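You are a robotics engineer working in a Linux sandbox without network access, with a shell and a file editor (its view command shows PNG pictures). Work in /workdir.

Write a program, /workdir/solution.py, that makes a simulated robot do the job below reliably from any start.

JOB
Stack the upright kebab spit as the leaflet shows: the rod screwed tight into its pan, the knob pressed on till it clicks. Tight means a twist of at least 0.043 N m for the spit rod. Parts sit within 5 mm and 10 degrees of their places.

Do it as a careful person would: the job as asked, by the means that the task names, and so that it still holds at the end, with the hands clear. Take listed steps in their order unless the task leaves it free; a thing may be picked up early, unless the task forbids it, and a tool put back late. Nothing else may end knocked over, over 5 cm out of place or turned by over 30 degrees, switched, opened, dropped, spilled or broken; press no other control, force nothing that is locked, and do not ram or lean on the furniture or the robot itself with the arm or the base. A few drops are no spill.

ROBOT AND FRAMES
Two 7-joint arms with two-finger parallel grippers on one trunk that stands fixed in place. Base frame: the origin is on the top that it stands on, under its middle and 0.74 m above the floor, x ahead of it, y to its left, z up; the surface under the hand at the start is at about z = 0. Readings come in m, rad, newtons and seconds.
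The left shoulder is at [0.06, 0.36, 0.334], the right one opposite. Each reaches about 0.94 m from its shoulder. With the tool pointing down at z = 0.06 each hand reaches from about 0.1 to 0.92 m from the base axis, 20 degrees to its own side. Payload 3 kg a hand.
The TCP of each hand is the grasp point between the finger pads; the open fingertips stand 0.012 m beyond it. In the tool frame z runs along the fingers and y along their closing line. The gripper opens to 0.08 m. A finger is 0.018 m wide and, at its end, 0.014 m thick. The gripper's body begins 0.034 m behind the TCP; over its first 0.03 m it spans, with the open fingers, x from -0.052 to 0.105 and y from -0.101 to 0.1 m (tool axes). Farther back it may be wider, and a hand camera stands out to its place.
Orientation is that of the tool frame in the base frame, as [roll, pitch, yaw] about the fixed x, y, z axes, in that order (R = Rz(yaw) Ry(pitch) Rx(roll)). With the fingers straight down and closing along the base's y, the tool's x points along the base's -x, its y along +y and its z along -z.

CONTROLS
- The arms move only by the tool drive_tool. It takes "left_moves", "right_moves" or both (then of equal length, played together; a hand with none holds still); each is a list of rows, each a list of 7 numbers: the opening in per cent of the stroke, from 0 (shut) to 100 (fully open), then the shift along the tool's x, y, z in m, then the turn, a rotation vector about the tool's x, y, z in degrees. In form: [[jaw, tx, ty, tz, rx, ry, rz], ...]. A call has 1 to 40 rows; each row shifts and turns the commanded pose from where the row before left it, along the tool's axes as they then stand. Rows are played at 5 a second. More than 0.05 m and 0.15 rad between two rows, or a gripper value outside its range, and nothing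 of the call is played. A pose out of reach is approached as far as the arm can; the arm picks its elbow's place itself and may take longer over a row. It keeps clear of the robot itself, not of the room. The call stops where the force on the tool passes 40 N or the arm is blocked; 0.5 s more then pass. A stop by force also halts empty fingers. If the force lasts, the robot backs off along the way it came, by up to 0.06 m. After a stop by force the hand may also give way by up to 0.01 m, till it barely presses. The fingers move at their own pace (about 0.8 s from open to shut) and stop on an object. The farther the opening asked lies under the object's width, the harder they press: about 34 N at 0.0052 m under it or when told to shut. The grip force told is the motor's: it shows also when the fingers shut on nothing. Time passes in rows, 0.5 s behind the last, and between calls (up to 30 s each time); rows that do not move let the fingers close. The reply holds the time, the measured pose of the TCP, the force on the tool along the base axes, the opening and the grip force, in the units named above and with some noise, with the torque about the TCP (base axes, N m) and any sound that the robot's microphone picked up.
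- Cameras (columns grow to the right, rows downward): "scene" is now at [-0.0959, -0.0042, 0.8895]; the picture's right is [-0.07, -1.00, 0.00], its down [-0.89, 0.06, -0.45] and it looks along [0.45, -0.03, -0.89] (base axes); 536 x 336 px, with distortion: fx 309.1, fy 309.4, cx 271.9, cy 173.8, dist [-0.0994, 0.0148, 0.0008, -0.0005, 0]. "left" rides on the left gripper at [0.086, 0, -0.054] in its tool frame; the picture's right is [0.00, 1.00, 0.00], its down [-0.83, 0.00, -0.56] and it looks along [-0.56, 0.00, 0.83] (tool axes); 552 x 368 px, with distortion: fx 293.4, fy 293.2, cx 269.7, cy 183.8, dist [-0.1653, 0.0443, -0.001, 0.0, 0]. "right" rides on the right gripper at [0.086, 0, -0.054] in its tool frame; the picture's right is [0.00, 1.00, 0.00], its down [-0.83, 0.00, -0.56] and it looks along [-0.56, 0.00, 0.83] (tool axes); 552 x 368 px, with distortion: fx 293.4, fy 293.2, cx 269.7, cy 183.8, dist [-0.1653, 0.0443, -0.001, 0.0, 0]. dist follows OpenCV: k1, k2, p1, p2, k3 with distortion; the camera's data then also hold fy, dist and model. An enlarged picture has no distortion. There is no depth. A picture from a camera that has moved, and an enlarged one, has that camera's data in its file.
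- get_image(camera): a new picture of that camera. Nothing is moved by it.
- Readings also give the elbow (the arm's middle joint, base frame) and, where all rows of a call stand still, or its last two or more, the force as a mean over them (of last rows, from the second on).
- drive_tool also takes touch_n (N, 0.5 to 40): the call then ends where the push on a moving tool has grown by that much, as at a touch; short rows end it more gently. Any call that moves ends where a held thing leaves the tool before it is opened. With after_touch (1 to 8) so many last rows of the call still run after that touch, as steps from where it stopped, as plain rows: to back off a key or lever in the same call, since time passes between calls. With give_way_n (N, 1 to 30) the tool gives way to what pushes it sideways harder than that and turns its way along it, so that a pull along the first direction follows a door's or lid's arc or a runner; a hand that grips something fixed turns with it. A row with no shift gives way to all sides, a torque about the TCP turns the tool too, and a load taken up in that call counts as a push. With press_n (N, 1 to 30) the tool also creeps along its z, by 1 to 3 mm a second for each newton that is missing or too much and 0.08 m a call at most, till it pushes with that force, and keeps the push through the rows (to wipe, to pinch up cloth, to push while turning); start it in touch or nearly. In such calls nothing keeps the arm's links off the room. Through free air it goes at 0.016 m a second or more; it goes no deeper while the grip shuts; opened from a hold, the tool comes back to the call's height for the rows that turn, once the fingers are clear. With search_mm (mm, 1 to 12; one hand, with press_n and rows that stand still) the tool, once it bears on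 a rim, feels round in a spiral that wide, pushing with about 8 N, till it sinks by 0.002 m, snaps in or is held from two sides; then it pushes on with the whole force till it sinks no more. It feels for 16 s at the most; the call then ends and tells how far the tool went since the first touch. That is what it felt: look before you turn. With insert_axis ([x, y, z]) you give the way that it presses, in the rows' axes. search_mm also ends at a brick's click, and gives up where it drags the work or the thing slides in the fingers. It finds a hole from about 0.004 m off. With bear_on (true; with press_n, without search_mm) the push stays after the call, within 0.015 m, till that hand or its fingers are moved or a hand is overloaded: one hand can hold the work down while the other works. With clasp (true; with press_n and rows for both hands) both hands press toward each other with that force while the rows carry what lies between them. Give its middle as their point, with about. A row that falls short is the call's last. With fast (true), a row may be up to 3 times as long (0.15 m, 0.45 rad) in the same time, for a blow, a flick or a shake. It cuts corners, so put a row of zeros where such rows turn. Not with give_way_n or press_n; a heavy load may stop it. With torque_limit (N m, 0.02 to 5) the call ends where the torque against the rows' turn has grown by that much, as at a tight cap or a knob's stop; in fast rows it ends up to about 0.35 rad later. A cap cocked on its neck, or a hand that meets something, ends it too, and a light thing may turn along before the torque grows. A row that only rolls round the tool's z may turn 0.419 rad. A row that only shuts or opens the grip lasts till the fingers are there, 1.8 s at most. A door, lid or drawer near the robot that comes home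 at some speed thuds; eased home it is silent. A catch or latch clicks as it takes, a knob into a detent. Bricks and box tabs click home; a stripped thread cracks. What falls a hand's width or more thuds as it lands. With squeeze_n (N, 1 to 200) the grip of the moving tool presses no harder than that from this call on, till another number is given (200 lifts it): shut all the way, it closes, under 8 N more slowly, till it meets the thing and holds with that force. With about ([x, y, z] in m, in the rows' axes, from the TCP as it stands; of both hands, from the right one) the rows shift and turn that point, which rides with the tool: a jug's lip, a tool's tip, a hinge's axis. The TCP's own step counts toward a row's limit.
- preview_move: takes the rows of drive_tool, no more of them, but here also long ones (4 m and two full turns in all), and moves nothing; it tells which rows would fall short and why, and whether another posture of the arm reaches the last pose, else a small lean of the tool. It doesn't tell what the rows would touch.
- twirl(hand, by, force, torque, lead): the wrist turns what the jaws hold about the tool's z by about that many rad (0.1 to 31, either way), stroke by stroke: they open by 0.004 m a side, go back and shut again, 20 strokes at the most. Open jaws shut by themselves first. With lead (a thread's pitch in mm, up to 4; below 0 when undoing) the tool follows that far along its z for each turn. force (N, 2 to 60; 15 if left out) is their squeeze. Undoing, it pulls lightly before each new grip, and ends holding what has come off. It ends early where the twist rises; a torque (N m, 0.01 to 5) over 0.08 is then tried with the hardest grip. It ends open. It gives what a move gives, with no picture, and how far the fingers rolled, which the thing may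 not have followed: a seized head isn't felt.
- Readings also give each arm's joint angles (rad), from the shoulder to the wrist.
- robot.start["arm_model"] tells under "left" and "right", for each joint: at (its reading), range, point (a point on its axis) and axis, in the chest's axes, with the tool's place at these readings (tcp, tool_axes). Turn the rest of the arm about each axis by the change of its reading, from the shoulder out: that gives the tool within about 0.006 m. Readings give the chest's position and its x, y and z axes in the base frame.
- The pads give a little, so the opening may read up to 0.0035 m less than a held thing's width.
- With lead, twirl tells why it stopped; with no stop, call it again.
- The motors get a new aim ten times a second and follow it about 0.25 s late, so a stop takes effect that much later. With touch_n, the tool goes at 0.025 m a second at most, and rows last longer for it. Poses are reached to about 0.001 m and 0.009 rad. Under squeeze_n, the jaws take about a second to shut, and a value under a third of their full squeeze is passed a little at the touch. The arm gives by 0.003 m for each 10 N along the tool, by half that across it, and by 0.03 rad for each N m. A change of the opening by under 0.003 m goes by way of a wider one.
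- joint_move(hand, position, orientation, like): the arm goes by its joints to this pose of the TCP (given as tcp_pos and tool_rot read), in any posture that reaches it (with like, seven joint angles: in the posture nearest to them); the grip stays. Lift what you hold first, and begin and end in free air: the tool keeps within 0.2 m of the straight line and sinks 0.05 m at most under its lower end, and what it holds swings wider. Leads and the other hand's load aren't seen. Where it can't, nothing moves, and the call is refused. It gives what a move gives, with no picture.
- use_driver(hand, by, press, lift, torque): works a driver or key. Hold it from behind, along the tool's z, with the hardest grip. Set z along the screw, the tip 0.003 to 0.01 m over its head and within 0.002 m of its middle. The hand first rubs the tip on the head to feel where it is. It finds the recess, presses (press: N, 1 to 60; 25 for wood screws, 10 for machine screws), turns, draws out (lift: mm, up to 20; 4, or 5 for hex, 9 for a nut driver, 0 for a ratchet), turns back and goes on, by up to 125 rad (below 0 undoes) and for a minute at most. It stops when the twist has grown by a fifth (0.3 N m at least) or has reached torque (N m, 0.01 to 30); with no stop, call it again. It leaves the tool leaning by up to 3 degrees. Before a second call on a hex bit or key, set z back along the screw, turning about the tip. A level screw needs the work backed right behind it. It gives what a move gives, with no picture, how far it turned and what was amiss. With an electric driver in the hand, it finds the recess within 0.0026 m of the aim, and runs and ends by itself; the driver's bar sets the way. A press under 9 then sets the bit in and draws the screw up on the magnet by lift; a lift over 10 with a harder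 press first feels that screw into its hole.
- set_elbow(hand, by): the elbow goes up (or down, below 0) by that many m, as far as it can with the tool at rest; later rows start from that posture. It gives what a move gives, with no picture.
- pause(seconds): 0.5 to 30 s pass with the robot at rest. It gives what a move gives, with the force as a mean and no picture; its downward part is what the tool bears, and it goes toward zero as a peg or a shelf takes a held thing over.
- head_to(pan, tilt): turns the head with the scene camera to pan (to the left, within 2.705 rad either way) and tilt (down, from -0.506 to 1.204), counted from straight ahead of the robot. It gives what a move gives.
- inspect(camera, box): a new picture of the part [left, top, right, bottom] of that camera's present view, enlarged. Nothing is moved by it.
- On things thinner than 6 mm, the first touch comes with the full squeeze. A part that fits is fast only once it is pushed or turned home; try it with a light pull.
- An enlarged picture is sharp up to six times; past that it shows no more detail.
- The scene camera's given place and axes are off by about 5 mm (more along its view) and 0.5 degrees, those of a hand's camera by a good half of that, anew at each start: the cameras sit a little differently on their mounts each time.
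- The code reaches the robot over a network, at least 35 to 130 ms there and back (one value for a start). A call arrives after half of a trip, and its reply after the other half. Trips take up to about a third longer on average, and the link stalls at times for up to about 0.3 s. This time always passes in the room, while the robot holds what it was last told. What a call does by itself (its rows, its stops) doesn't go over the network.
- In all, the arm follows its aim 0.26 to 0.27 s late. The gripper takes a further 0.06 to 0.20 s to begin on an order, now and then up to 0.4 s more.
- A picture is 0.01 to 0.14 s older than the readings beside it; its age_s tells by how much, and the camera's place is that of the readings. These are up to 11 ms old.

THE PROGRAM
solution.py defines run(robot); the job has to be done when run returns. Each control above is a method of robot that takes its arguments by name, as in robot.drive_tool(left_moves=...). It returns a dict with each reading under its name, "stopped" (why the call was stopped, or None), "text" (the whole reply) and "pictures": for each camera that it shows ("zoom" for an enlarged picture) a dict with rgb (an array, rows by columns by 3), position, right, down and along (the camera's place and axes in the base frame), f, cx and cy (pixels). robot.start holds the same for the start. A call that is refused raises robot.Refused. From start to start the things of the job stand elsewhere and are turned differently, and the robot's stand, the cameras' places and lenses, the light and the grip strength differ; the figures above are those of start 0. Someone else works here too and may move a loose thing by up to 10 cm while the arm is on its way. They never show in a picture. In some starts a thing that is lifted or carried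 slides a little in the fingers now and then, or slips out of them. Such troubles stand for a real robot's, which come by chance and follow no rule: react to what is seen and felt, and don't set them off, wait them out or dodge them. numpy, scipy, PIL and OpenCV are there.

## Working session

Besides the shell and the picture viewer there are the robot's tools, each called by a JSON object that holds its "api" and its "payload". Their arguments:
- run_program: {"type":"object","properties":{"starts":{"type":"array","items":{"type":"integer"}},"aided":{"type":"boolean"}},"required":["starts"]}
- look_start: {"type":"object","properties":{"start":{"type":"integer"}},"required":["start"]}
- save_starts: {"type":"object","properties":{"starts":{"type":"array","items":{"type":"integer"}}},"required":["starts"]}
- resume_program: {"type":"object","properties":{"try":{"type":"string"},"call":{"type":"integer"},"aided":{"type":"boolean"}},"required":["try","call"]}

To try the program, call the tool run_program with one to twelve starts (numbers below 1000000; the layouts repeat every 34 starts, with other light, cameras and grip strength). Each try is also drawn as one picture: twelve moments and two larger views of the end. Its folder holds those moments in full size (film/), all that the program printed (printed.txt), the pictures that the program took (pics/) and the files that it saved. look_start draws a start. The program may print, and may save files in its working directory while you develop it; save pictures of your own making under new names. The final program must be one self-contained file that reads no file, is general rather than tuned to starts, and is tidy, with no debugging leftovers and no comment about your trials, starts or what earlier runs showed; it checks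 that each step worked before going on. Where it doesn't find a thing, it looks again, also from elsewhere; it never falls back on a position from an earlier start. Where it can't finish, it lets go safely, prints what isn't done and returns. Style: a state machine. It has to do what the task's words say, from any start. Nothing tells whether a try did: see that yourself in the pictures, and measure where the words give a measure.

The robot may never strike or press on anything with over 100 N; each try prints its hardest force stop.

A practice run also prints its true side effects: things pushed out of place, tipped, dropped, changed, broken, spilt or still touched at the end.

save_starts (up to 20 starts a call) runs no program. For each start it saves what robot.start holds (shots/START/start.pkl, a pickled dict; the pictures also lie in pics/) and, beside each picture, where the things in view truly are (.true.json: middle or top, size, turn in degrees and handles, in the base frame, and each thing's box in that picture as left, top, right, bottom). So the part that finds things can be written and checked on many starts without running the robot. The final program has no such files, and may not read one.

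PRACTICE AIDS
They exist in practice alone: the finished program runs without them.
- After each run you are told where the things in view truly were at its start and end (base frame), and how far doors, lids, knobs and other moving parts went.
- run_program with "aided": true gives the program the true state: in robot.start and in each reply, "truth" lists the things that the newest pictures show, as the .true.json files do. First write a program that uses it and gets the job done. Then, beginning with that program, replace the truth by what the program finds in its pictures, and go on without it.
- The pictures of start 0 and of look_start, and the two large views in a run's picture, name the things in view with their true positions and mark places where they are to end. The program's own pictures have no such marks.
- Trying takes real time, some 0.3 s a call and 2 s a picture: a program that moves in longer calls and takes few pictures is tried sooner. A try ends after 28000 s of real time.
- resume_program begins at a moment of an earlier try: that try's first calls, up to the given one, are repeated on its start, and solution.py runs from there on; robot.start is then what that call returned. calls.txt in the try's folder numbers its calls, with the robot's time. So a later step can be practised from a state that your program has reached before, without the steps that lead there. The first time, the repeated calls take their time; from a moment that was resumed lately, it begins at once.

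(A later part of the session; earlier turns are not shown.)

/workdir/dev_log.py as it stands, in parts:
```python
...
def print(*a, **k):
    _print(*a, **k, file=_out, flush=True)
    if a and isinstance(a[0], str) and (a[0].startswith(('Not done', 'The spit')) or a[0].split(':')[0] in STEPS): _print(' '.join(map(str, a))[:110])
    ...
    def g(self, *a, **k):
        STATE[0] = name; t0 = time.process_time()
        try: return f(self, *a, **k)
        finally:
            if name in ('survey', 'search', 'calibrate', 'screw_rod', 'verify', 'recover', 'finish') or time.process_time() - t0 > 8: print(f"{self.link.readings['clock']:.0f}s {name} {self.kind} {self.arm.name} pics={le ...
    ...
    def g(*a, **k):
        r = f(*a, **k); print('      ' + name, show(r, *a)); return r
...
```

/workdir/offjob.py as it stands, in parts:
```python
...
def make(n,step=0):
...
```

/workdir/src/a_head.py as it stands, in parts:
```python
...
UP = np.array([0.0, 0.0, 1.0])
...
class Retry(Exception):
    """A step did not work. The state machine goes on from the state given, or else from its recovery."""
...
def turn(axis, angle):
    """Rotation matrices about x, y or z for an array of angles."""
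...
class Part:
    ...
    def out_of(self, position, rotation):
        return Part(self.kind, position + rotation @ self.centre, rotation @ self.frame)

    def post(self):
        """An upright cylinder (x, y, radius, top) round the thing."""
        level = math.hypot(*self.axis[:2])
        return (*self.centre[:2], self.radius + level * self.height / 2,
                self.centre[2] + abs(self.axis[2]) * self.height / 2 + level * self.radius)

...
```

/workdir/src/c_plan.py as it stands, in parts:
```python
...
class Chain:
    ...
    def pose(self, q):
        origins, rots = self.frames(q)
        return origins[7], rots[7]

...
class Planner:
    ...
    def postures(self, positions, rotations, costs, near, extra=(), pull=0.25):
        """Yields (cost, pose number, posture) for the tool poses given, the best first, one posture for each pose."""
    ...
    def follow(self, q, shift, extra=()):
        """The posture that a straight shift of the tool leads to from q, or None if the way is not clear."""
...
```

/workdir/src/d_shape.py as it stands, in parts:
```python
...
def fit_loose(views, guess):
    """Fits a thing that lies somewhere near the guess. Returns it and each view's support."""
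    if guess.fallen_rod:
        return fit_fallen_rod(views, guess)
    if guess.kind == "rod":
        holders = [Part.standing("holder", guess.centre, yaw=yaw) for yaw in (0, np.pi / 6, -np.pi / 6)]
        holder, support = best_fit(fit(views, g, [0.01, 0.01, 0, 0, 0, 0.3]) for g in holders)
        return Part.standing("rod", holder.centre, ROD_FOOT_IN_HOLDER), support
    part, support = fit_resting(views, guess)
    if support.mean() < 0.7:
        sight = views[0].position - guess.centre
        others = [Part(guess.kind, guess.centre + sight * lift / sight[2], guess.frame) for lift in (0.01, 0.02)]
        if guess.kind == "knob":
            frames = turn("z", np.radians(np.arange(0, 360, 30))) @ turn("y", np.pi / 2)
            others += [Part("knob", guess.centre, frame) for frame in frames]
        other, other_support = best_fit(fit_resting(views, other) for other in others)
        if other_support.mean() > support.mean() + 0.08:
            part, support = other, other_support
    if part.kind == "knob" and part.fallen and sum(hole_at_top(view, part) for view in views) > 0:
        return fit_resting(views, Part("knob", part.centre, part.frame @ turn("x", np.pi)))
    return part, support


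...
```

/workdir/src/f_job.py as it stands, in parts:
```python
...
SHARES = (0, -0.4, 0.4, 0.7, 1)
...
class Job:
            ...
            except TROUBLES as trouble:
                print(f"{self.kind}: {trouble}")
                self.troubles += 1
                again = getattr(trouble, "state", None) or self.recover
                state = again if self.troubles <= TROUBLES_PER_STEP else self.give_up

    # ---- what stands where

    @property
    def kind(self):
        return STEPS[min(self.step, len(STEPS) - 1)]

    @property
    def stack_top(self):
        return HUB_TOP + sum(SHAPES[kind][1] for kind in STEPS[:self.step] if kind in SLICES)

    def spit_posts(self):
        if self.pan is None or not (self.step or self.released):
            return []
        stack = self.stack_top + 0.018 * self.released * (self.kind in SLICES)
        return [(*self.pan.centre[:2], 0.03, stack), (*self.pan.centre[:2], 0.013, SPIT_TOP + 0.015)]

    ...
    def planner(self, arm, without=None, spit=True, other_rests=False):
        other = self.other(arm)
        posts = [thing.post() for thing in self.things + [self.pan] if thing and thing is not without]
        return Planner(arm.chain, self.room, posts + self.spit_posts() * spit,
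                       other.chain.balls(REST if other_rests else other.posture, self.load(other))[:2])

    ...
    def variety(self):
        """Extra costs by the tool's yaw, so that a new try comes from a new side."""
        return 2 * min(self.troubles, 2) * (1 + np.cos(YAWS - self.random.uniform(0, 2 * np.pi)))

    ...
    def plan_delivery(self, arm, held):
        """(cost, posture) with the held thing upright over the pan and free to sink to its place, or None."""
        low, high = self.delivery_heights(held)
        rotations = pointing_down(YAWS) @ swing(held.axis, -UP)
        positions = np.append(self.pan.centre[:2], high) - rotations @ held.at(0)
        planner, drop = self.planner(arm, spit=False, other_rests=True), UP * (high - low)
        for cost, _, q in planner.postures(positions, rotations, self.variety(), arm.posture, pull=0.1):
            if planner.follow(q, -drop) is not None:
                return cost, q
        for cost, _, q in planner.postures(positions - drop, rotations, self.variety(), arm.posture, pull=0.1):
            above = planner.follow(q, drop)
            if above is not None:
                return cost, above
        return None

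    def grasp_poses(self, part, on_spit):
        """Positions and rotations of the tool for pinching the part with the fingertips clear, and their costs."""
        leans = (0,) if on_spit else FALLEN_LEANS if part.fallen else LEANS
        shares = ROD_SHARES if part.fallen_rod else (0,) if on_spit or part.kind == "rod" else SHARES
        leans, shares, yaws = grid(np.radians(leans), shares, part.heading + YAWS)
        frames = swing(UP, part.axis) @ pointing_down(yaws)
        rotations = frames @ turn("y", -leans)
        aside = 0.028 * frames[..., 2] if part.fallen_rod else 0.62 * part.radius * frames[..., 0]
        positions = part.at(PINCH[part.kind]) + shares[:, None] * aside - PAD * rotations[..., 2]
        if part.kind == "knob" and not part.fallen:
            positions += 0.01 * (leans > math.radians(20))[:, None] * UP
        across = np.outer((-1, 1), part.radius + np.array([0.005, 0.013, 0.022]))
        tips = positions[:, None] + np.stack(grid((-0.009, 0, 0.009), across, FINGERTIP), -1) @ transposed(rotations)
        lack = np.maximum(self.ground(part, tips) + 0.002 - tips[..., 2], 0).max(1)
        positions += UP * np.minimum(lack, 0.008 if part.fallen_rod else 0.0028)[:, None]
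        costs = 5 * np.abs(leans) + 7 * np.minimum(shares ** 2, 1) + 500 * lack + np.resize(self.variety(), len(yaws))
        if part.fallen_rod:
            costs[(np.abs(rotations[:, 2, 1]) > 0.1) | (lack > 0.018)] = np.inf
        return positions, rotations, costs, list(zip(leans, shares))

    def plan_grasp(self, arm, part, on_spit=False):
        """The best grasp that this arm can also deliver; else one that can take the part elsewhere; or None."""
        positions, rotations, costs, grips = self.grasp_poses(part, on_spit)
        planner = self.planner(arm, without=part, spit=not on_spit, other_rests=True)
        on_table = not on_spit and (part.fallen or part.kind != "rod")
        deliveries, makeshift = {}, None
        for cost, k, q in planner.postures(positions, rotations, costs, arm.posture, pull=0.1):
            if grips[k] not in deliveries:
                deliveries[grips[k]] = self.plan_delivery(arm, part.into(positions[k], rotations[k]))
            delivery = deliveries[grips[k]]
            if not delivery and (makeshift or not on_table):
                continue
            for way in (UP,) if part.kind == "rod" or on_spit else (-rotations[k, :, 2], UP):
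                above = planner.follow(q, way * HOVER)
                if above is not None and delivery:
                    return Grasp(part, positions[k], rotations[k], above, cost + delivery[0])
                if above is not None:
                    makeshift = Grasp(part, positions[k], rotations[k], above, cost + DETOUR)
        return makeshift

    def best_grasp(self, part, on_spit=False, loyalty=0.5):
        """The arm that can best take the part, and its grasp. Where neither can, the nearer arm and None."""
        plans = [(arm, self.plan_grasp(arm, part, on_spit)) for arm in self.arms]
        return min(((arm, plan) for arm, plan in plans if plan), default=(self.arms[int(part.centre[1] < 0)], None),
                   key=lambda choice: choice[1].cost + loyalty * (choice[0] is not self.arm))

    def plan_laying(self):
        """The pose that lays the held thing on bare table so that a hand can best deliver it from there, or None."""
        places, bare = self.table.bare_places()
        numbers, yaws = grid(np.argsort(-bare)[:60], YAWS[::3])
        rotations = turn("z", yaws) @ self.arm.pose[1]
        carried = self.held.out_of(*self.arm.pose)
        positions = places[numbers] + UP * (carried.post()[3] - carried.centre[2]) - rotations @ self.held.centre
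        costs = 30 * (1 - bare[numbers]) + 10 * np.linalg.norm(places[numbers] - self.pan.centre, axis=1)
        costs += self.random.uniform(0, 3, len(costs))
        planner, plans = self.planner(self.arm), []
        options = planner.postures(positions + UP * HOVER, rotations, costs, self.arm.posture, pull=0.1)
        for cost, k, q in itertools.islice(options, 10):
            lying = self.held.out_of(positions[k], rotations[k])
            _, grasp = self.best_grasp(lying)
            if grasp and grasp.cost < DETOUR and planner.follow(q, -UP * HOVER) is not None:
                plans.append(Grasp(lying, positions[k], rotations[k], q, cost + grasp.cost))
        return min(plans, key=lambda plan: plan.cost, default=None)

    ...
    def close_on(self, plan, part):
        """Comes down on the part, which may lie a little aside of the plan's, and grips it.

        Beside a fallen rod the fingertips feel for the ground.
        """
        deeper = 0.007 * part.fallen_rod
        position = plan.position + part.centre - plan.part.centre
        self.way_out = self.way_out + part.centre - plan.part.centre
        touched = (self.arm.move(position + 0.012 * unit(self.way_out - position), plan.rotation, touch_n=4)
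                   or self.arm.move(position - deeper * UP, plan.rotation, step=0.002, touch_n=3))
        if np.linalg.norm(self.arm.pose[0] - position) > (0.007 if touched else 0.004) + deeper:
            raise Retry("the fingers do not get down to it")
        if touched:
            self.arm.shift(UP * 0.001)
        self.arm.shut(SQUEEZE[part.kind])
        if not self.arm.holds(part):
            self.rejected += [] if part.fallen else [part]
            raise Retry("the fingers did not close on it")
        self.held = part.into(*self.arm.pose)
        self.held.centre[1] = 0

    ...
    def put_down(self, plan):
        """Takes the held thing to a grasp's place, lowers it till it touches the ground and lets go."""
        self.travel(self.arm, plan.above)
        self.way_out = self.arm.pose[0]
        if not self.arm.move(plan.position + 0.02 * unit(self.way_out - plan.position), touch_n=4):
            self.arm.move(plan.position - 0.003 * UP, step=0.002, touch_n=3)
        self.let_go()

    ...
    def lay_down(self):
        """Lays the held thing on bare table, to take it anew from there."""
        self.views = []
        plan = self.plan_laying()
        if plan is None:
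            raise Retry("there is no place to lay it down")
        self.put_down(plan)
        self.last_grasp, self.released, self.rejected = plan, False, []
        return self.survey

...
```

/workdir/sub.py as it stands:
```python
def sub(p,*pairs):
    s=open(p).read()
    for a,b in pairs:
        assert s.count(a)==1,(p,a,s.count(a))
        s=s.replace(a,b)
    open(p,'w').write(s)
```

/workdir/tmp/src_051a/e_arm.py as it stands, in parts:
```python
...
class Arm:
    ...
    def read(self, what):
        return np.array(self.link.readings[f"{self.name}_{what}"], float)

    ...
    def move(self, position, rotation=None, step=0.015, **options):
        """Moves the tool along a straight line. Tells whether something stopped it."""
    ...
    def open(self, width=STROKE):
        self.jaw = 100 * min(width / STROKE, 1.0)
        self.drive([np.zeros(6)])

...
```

```bash
cd /workdir; for n in 151 158 161; do echo "== $n"; grep -v "THINGS\|recover\|survey\|fit_pan\|search\|calibrate\|verify\|not on the spit" runs/060_start$n/log.txt | cut -c1-175 | sed -n '6,200p' > tmp/x$n.txt; done; head -34 tmp/x151.txt; echo; head -14 tmp/x158.txt; echo;  head -48 tmp/x161.txt
```

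```text
== 151
== 158
== 161
      fit_on_spit None
      fit_loose rod [0.2358 0.2617 0.0095] tilt 89.7 s=[0.99 1.  ] err [ 0.8  0.7 -2.5] tilt 90
      fit_loose rod [0.2341 0.2603 0.012 ] tilt 91.0 s=[0.97 0.96 0.99] err [-0.9 -0.7 -0. ] tilt 90
  HOVER rod right lean=26 cost=112.9 z=0.0036
      fit_loose rod [0.2373 0.2605 0.0116] tilt 89.8 s=[0.97 0.97 0.97 1.  ] err [ 2.3 -0.5 -0.4] tilt 90
    [grasp] drive_tool t=164.0 p=[0.2034 0.2547 0.015 ] F=[0.4 0.  0.7] w=0.0246  stopped in row 9 (right hand): TOUCH []
169s grasp rod right pics=38 cpu=9.5
rod: it cannot be brought over the pan as it is held
    [lay_down] drive_tool t=194.8 p=[0.4131 0.1151 0.0149] F=[-0.4 -0.1  0. ] w=0.0071 foot=0.0100 [213.1 145.4] stopped in row 10 (right hand): TOUCH []
199s lay_down rod right pics=38 cpu=18.1
206s choose rod left pics=45 cpu=10.3
      fit_loose rod [0.4367 0.1356 0.0037] tilt 90.9 s=[1.   0.97] err [-1.3 -1.4 -0.3] tilt 90
      fit_loose rod [0.4399 0.138  0.003 ] tilt 90.0 s=[0.97 0.97 1.  ] err [ 1.9  1.  -1. ] tilt 90
  HOVER rod left lean=0 cost=14.2 z=0.0110
      fit_loose rod [0.4399 0.1382 0.003 ] tilt 90.0 s=[0.97 0.97 1.   1.  ] err [ 1.9  1.2 -1. ] tilt 90
    [grasp] drive_tool t=245.6 p=[0.4123 0.1127 0.0121] F=[-0.5  0.8  0.2] w=0.0241  stopped in row 9 (left hand): TOUCH []
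      fit_held_rod d=[-4.7 -0.1 -0.1] err [ 0.8  0.1 -1.8] tilt 0
    [seat_rod] drive_tool t=269.7 p=[0.2947 0.0456 0.1242] F=[-0.3  0.8  0.9] w=0.0065 foot=0.0181 [ 4.7 10.5] stopped in row 7 (left hand): TOUCH []
      fit_held_rod d=[1.  0.2 0. ] err [ 0.5  0.4 -0.4] tilt 2
    [seat_rod] drive_tool t=274.2 p=[0.2921 0.0344 0.1224] F=[-0.5  0.7 -0.2] w=0.0065 foot=0.0182 [ 0.7 -0.4] stopped in row 5 (left hand): TOUCH []
    [seat_rod] drive_tool t=275.2 p=[0.2921 0.0344 0.1222] F=[ 0.  -0.1  0.4] w=0.0065 foot=0.0180 [ 0.7 -0.3] stopped in row 2 (left hand): TOUCH []
    [seat_rod] drive_tool t=278.9 p=[0.2907 0.036  0.124 ] F=[-0.2  0.   0.9] w=0.0065 foot=0.0198 [-0.8  1.4] stopped in row 4 (left hand): TOUCH []
    [seat_rod] drive_tool t=280.0 p=[0.2908 0.036  0.124 ] F=[ 0.1 -0.1 -0.1] w=0.0065 foot=0.0198 [-0.7  1.4] stopped in row 2 (left hand): TOUCH []
    [seat_rod] drive_tool t=284.2 p=[0.2938 0.0336 0.1227] F=[-0.1  0.4 -1.1] w=0.0065 foot=0.0185 [ 2.6 -1.3] stopped in row 6 (left hand): TOUCH []
    [seat_rod] drive_tool t=285.3 p=[0.2936 0.0339 0.1219] F=[ 0.6 -0.2 -0.3] w=0.0065 foot=0.0177 [ 2.3 -0.8] stopped in row 2 (left hand): TOUCH []
    [seat_rod] drive_tool t=286.4 p=[0.2935 0.0339 0.1219] F=[ 0.4 -0.1  0.2] w=0.0065 foot=0.0177 [ 2.2 -0.8] stopped in row 2 (left hand): TOUCH []
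    [seat_rod] drive_tool t=289.9 p=[0.2916 0.0364 0.1238] F=[-0.1  0.5  0.2] w=0.0065 foot=0.0196 [0.  1.7] stopped in row 3 (left hand): TOUCH []
    [seat_rod] drive_tool t=291.0 p=[0.292  0.0363 0.1235] F=[ 0.1  0.2 -0.9] w=0.0065 foot=0.0193 [0.6 1.6] stopped in row 2 (left hand): TOUCH []
    [seat_rod] drive_tool t=295.0 p=[0.2911 0.0332 0.1239] F=[-0.5 -1.   0.1] w=0.0065 foot=0.0197 [-0.3 -1.5] stopped in row 4 (left hand): TOUCH []
    [seat_rod] drive_tool t=296.0 p=[0.2911 0.0332 0.1239] F=[-0.1  0.1  0.3] w=0.0065 foot=0.0197 [-0.3 -1.5] stopped in row 2 (left hand): TOUCH []
    [seat_rod] drive_tool t=299.8 p=[0.2894 0.0351 0.1239] F=[-1.1  0.9  0.3] w=0.0065 foot=0.0197 [-2.2  0.4] stopped in row 4 (left hand): TOUCH []
    [seat_rod] drive_tool t=300.9 p=[0.2894 0.035  0.1239] F=[-0.3  0.6  0.1] w=0.0065 foot=0.0197 [-2.   0.3] stopped in row 2 (left hand): TOUCH []
    [seat_rod] drive_tool t=304.9 p=[0.2937 0.0332 0.1226] F=[ 0.   0.4 -0.1] w=0.0065 foot=0.0184 [ 2.4 -1.4] stopped in row 5 (left hand): TOUCH []
    [seat_rod] drive_tool t=306.0 p=[0.2934 0.0335 0.1224] F=[ 0.2 -0.6 -1.3] w=0.0065 foot=0.0182 [ 2.  -1.3] stopped in row 3 (left hand): TOUCH []

      fit_on_spit None
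      fit_loose rod [0.4441 0.1103 0.0031] tilt 90.1 s=[0.96 0.97] err [ 2.1  0.3 -0.9] tilt 90
      fit_loose rod [0.4433 0.1113 0.0046] tilt 91.1 s=[0.96 0.97 0.96] err [1.3 1.3 0.6] tilt 90
  HOVER rod right lean=27 cost=24.8 z=0.0109
      fit_loose rod [0.4434 0.1112 0.0046] tilt 91.0 s=[0.96 0.96 0.96 0.96] err [1.4 1.2 0.6] tilt 90
    [grasp] drive_tool t=164.2 p=[0.456 0.112 0.023] F=[-0.8 -0.5  0.4] w=0.0236  stopped in row 6 (right hand): TOUCH []
rod: the fingers did not close on it
      fit_loose rod [0.4416 0.1121 0.003 ] tilt 90.0 s=[0.96 0.97] err [-0.4  2.1 -1. ] tilt 90
      fit_loose rod [0.4409 0.1111 0.0035] tilt 89.6 s=[0.95 0.96 0.98] err [-1.1  1.1 -0.5] tilt 90
  HOVER rod left lean=26 cost=27.1 z=0.0130
      fit_loose rod [0.4406 0.1101 0.003 ] tilt 90.0 s=[1.   0.96] err [-1.4  0.1 -1. ] tilt 90
    [grasp] drive_tool t=221.7 p=[0.4533 0.1099 0.0229] F=[ 0.1  0.  -0.1] w=0.0234  stopped in row 4 (left hand): TOUCH []
224s grasp rod left pics=41 cpu=10.3
rod: the fingers did not close on it

      fit_on_spit None
      fit_loose rod [0.4314 0.1149 0.006 ] tilt 93.1 s=[0.88 0.95] err [2.4 0.9 2. ] tilt 90
      fit_loose rod [0.4313 0.1144 0.005 ] tilt 91.2 s=[0.87 0.93 0.97] err [2.3 0.4 1. ] tilt 90
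  HOVER rod left lean=1 cost=116.6 z=0.0108
      fit_loose rod [0.4272 0.1136 0.0036] tilt 89.6 s=[0.97 1.  ] err [-1.8 -0.4 -0.4] tilt 90
rod: it lies otherwise than it seemed to
  HOVER rod left lean=26 cost=22.3 z=0.0131
      fit_loose rod [0.4274 0.1137 0.0037] tilt 90.4 s=[0.96 1.   0.97] err [-1.6 -0.3 -0.3] tilt 90
rod: it lies otherwise than it seemed to
  HOVER rod left lean=0 cost=116.7 z=0.0123
      fit_loose rod [0.4274 0.1141 0.0044] tilt 90.8 s=[0.96 1.   0.97 1.  ] err [-1.6  0.1  0.4] tilt 90
    [grasp] drive_tool t=189.2 p=[0.4656 0.1204 0.0203] F=[ 0.9 -0.8  0.1] w=0.024  stopped in row 6 (left hand): TOUCH []
rod: the fingers did not close on it
      fit_loose rod [0.4292 0.1136 0.0074] tilt 93.6 s=[0.97 0.9 ] err [ 0.2 -0.4  3.4] tilt 90
      fit_loose rod [0.4282 0.1142 0.0059] tilt 91.5 s=[0.92 0.9  0.97] err [-0.8  0.2  1.9] tilt 90
  HOVER rod right lean=26 cost=119.3 z=0.0101
      fit_loose rod [0.4284 0.1142 0.0057] tilt 91.2 s=[0.92 0.89 0.96 0.96] err [-0.6  0.2  1.7] tilt 90
    [grasp] drive_tool t=237.1 p=[0.4499 0.1188 0.0227] F=[-0.4  1.  -0.4] w=0.024  stopped in row 6 (right hand): TOUCH []
239s grasp rod right pics=43 cpu=8.2
rod: the fingers did not close on it
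      fit_loose rod [0.4281 0.1141 0.0033] tilt 89.8 s=[0.98 0.96] err [-0.9 -0.9 -0.7] tilt 90
      fit_loose rod [0.431  0.1157 0.0052] tilt 91.4 s=[0.97 0.97 0.9 ] err [2.  0.7 1.2] tilt 90
  HOVER rod left lean=1 cost=121.8 z=0.0104
      fit_loose rod [0.4276 0.1152 0.0052] tilt 91.4 s=[0.97 0.97 0.9  1.  ] err [-1.4  0.2  1.2] tilt 90
    [grasp] drive_tool t=294.4 p=[0.4646 0.121  0.0204] F=[-0.2 -1.4  0.2] w=0.0236  stopped in row 8 (left hand): TOUCH []
297s grasp rod left pics=52 cpu=8.4
rod: the fingers did not close on it
      fit_loose rod [0.4324 0.1163 0.0056] tilt 92.0 s=[0.89 0.94] err [3.4 1.3 1.6] tilt 90
      fit_loose rod [0.4317 0.1159 0.0045] tilt 91.0 s=[0.87 0.93 0.96] err [2.7 0.9 0.5] tilt 90
  HOVER rod left lean=1 cost=120.0 z=0.0110
      fit_loose rod [0.4271 0.1151 0.0042] tilt 90.9 s=[0.86 0.93 0.96 1.  ] err [-1.9  0.1  0.2] tilt 90
    [grasp] drive_tool t=339.1 p=[0.4648 0.1193 0.0203] F=[-0.8 -0.7  1. ] w=0.0241  stopped in row 6 (left hand): TOUCH []
rod: the fingers did not close on it
      fit_loose rod [0.4292 0.1128 0.0031] tilt 89.9 s=[0.99 0.91] err [ 0.2 -2.2 -0.9] tilt 90
      fit_loose rod [0.4322 0.115  0.0049] tilt 91.4 s=[0.97 0.92 0.87] err [ 3.2 -0.   0.9] tilt 90
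  HOVER rod right lean=1 cost=122.0 z=0.0103
      fit_loose rod [0.4278 0.1143 0.0052] tilt 91.4 s=[0.97 0.92 0.87 1.  ] err [-1.2 -0.7  1.2] tilt 90
    [grasp] drive_tool t=393.6 p=[0.466  0.1208 0.0204] F=[-0.6 -0.9  0.2] w=0.0237  stopped in row 6 (right hand): TOUCH []
rod: the fingers did not close on it
      fit_loose rod [0.4308 0.1153 0.0037] tilt 89.6 s=[0.97 0.93] err [ 1.8  0.3 -0.3] tilt 90
      fit_loose rod [0.4314 0.1145 0.0053] tilt 91.3 s=[0.97 0.92 0.95] err [ 2.4 -0.5  1.3] tilt 90
  HOVER rod right lean=26 cost=119.7 z=0.0104
      fit_loose rod [0.4312 0.1145 0.0053] tilt 91.2 s=[0.97 0.92 0.95 0.97] err [ 2.2 -0.5  1.3] tilt 90
    [grasp] drive_tool t=453.5 p=[0.4543 0.118  0.015 ] F=[-0.5  0.3  1. ] w=0.0243  stopped in row 9 (right hand): TOUCH []
458s grasp rod right pics=79 cpu=8.6
rod: it cannot be brought over the pan as it is held
    [lay_down] drive_tool t=497.9 p=[ 0.1625 -0.1223  0.0165] F=[0.7 0.2 1.6] w=0.0066 foot=0.0077 [-191.3  -52.2] stopped in row 13 (right hand): TOUCH []
501s lay_down rod right pics=79 cpu=60.2
```

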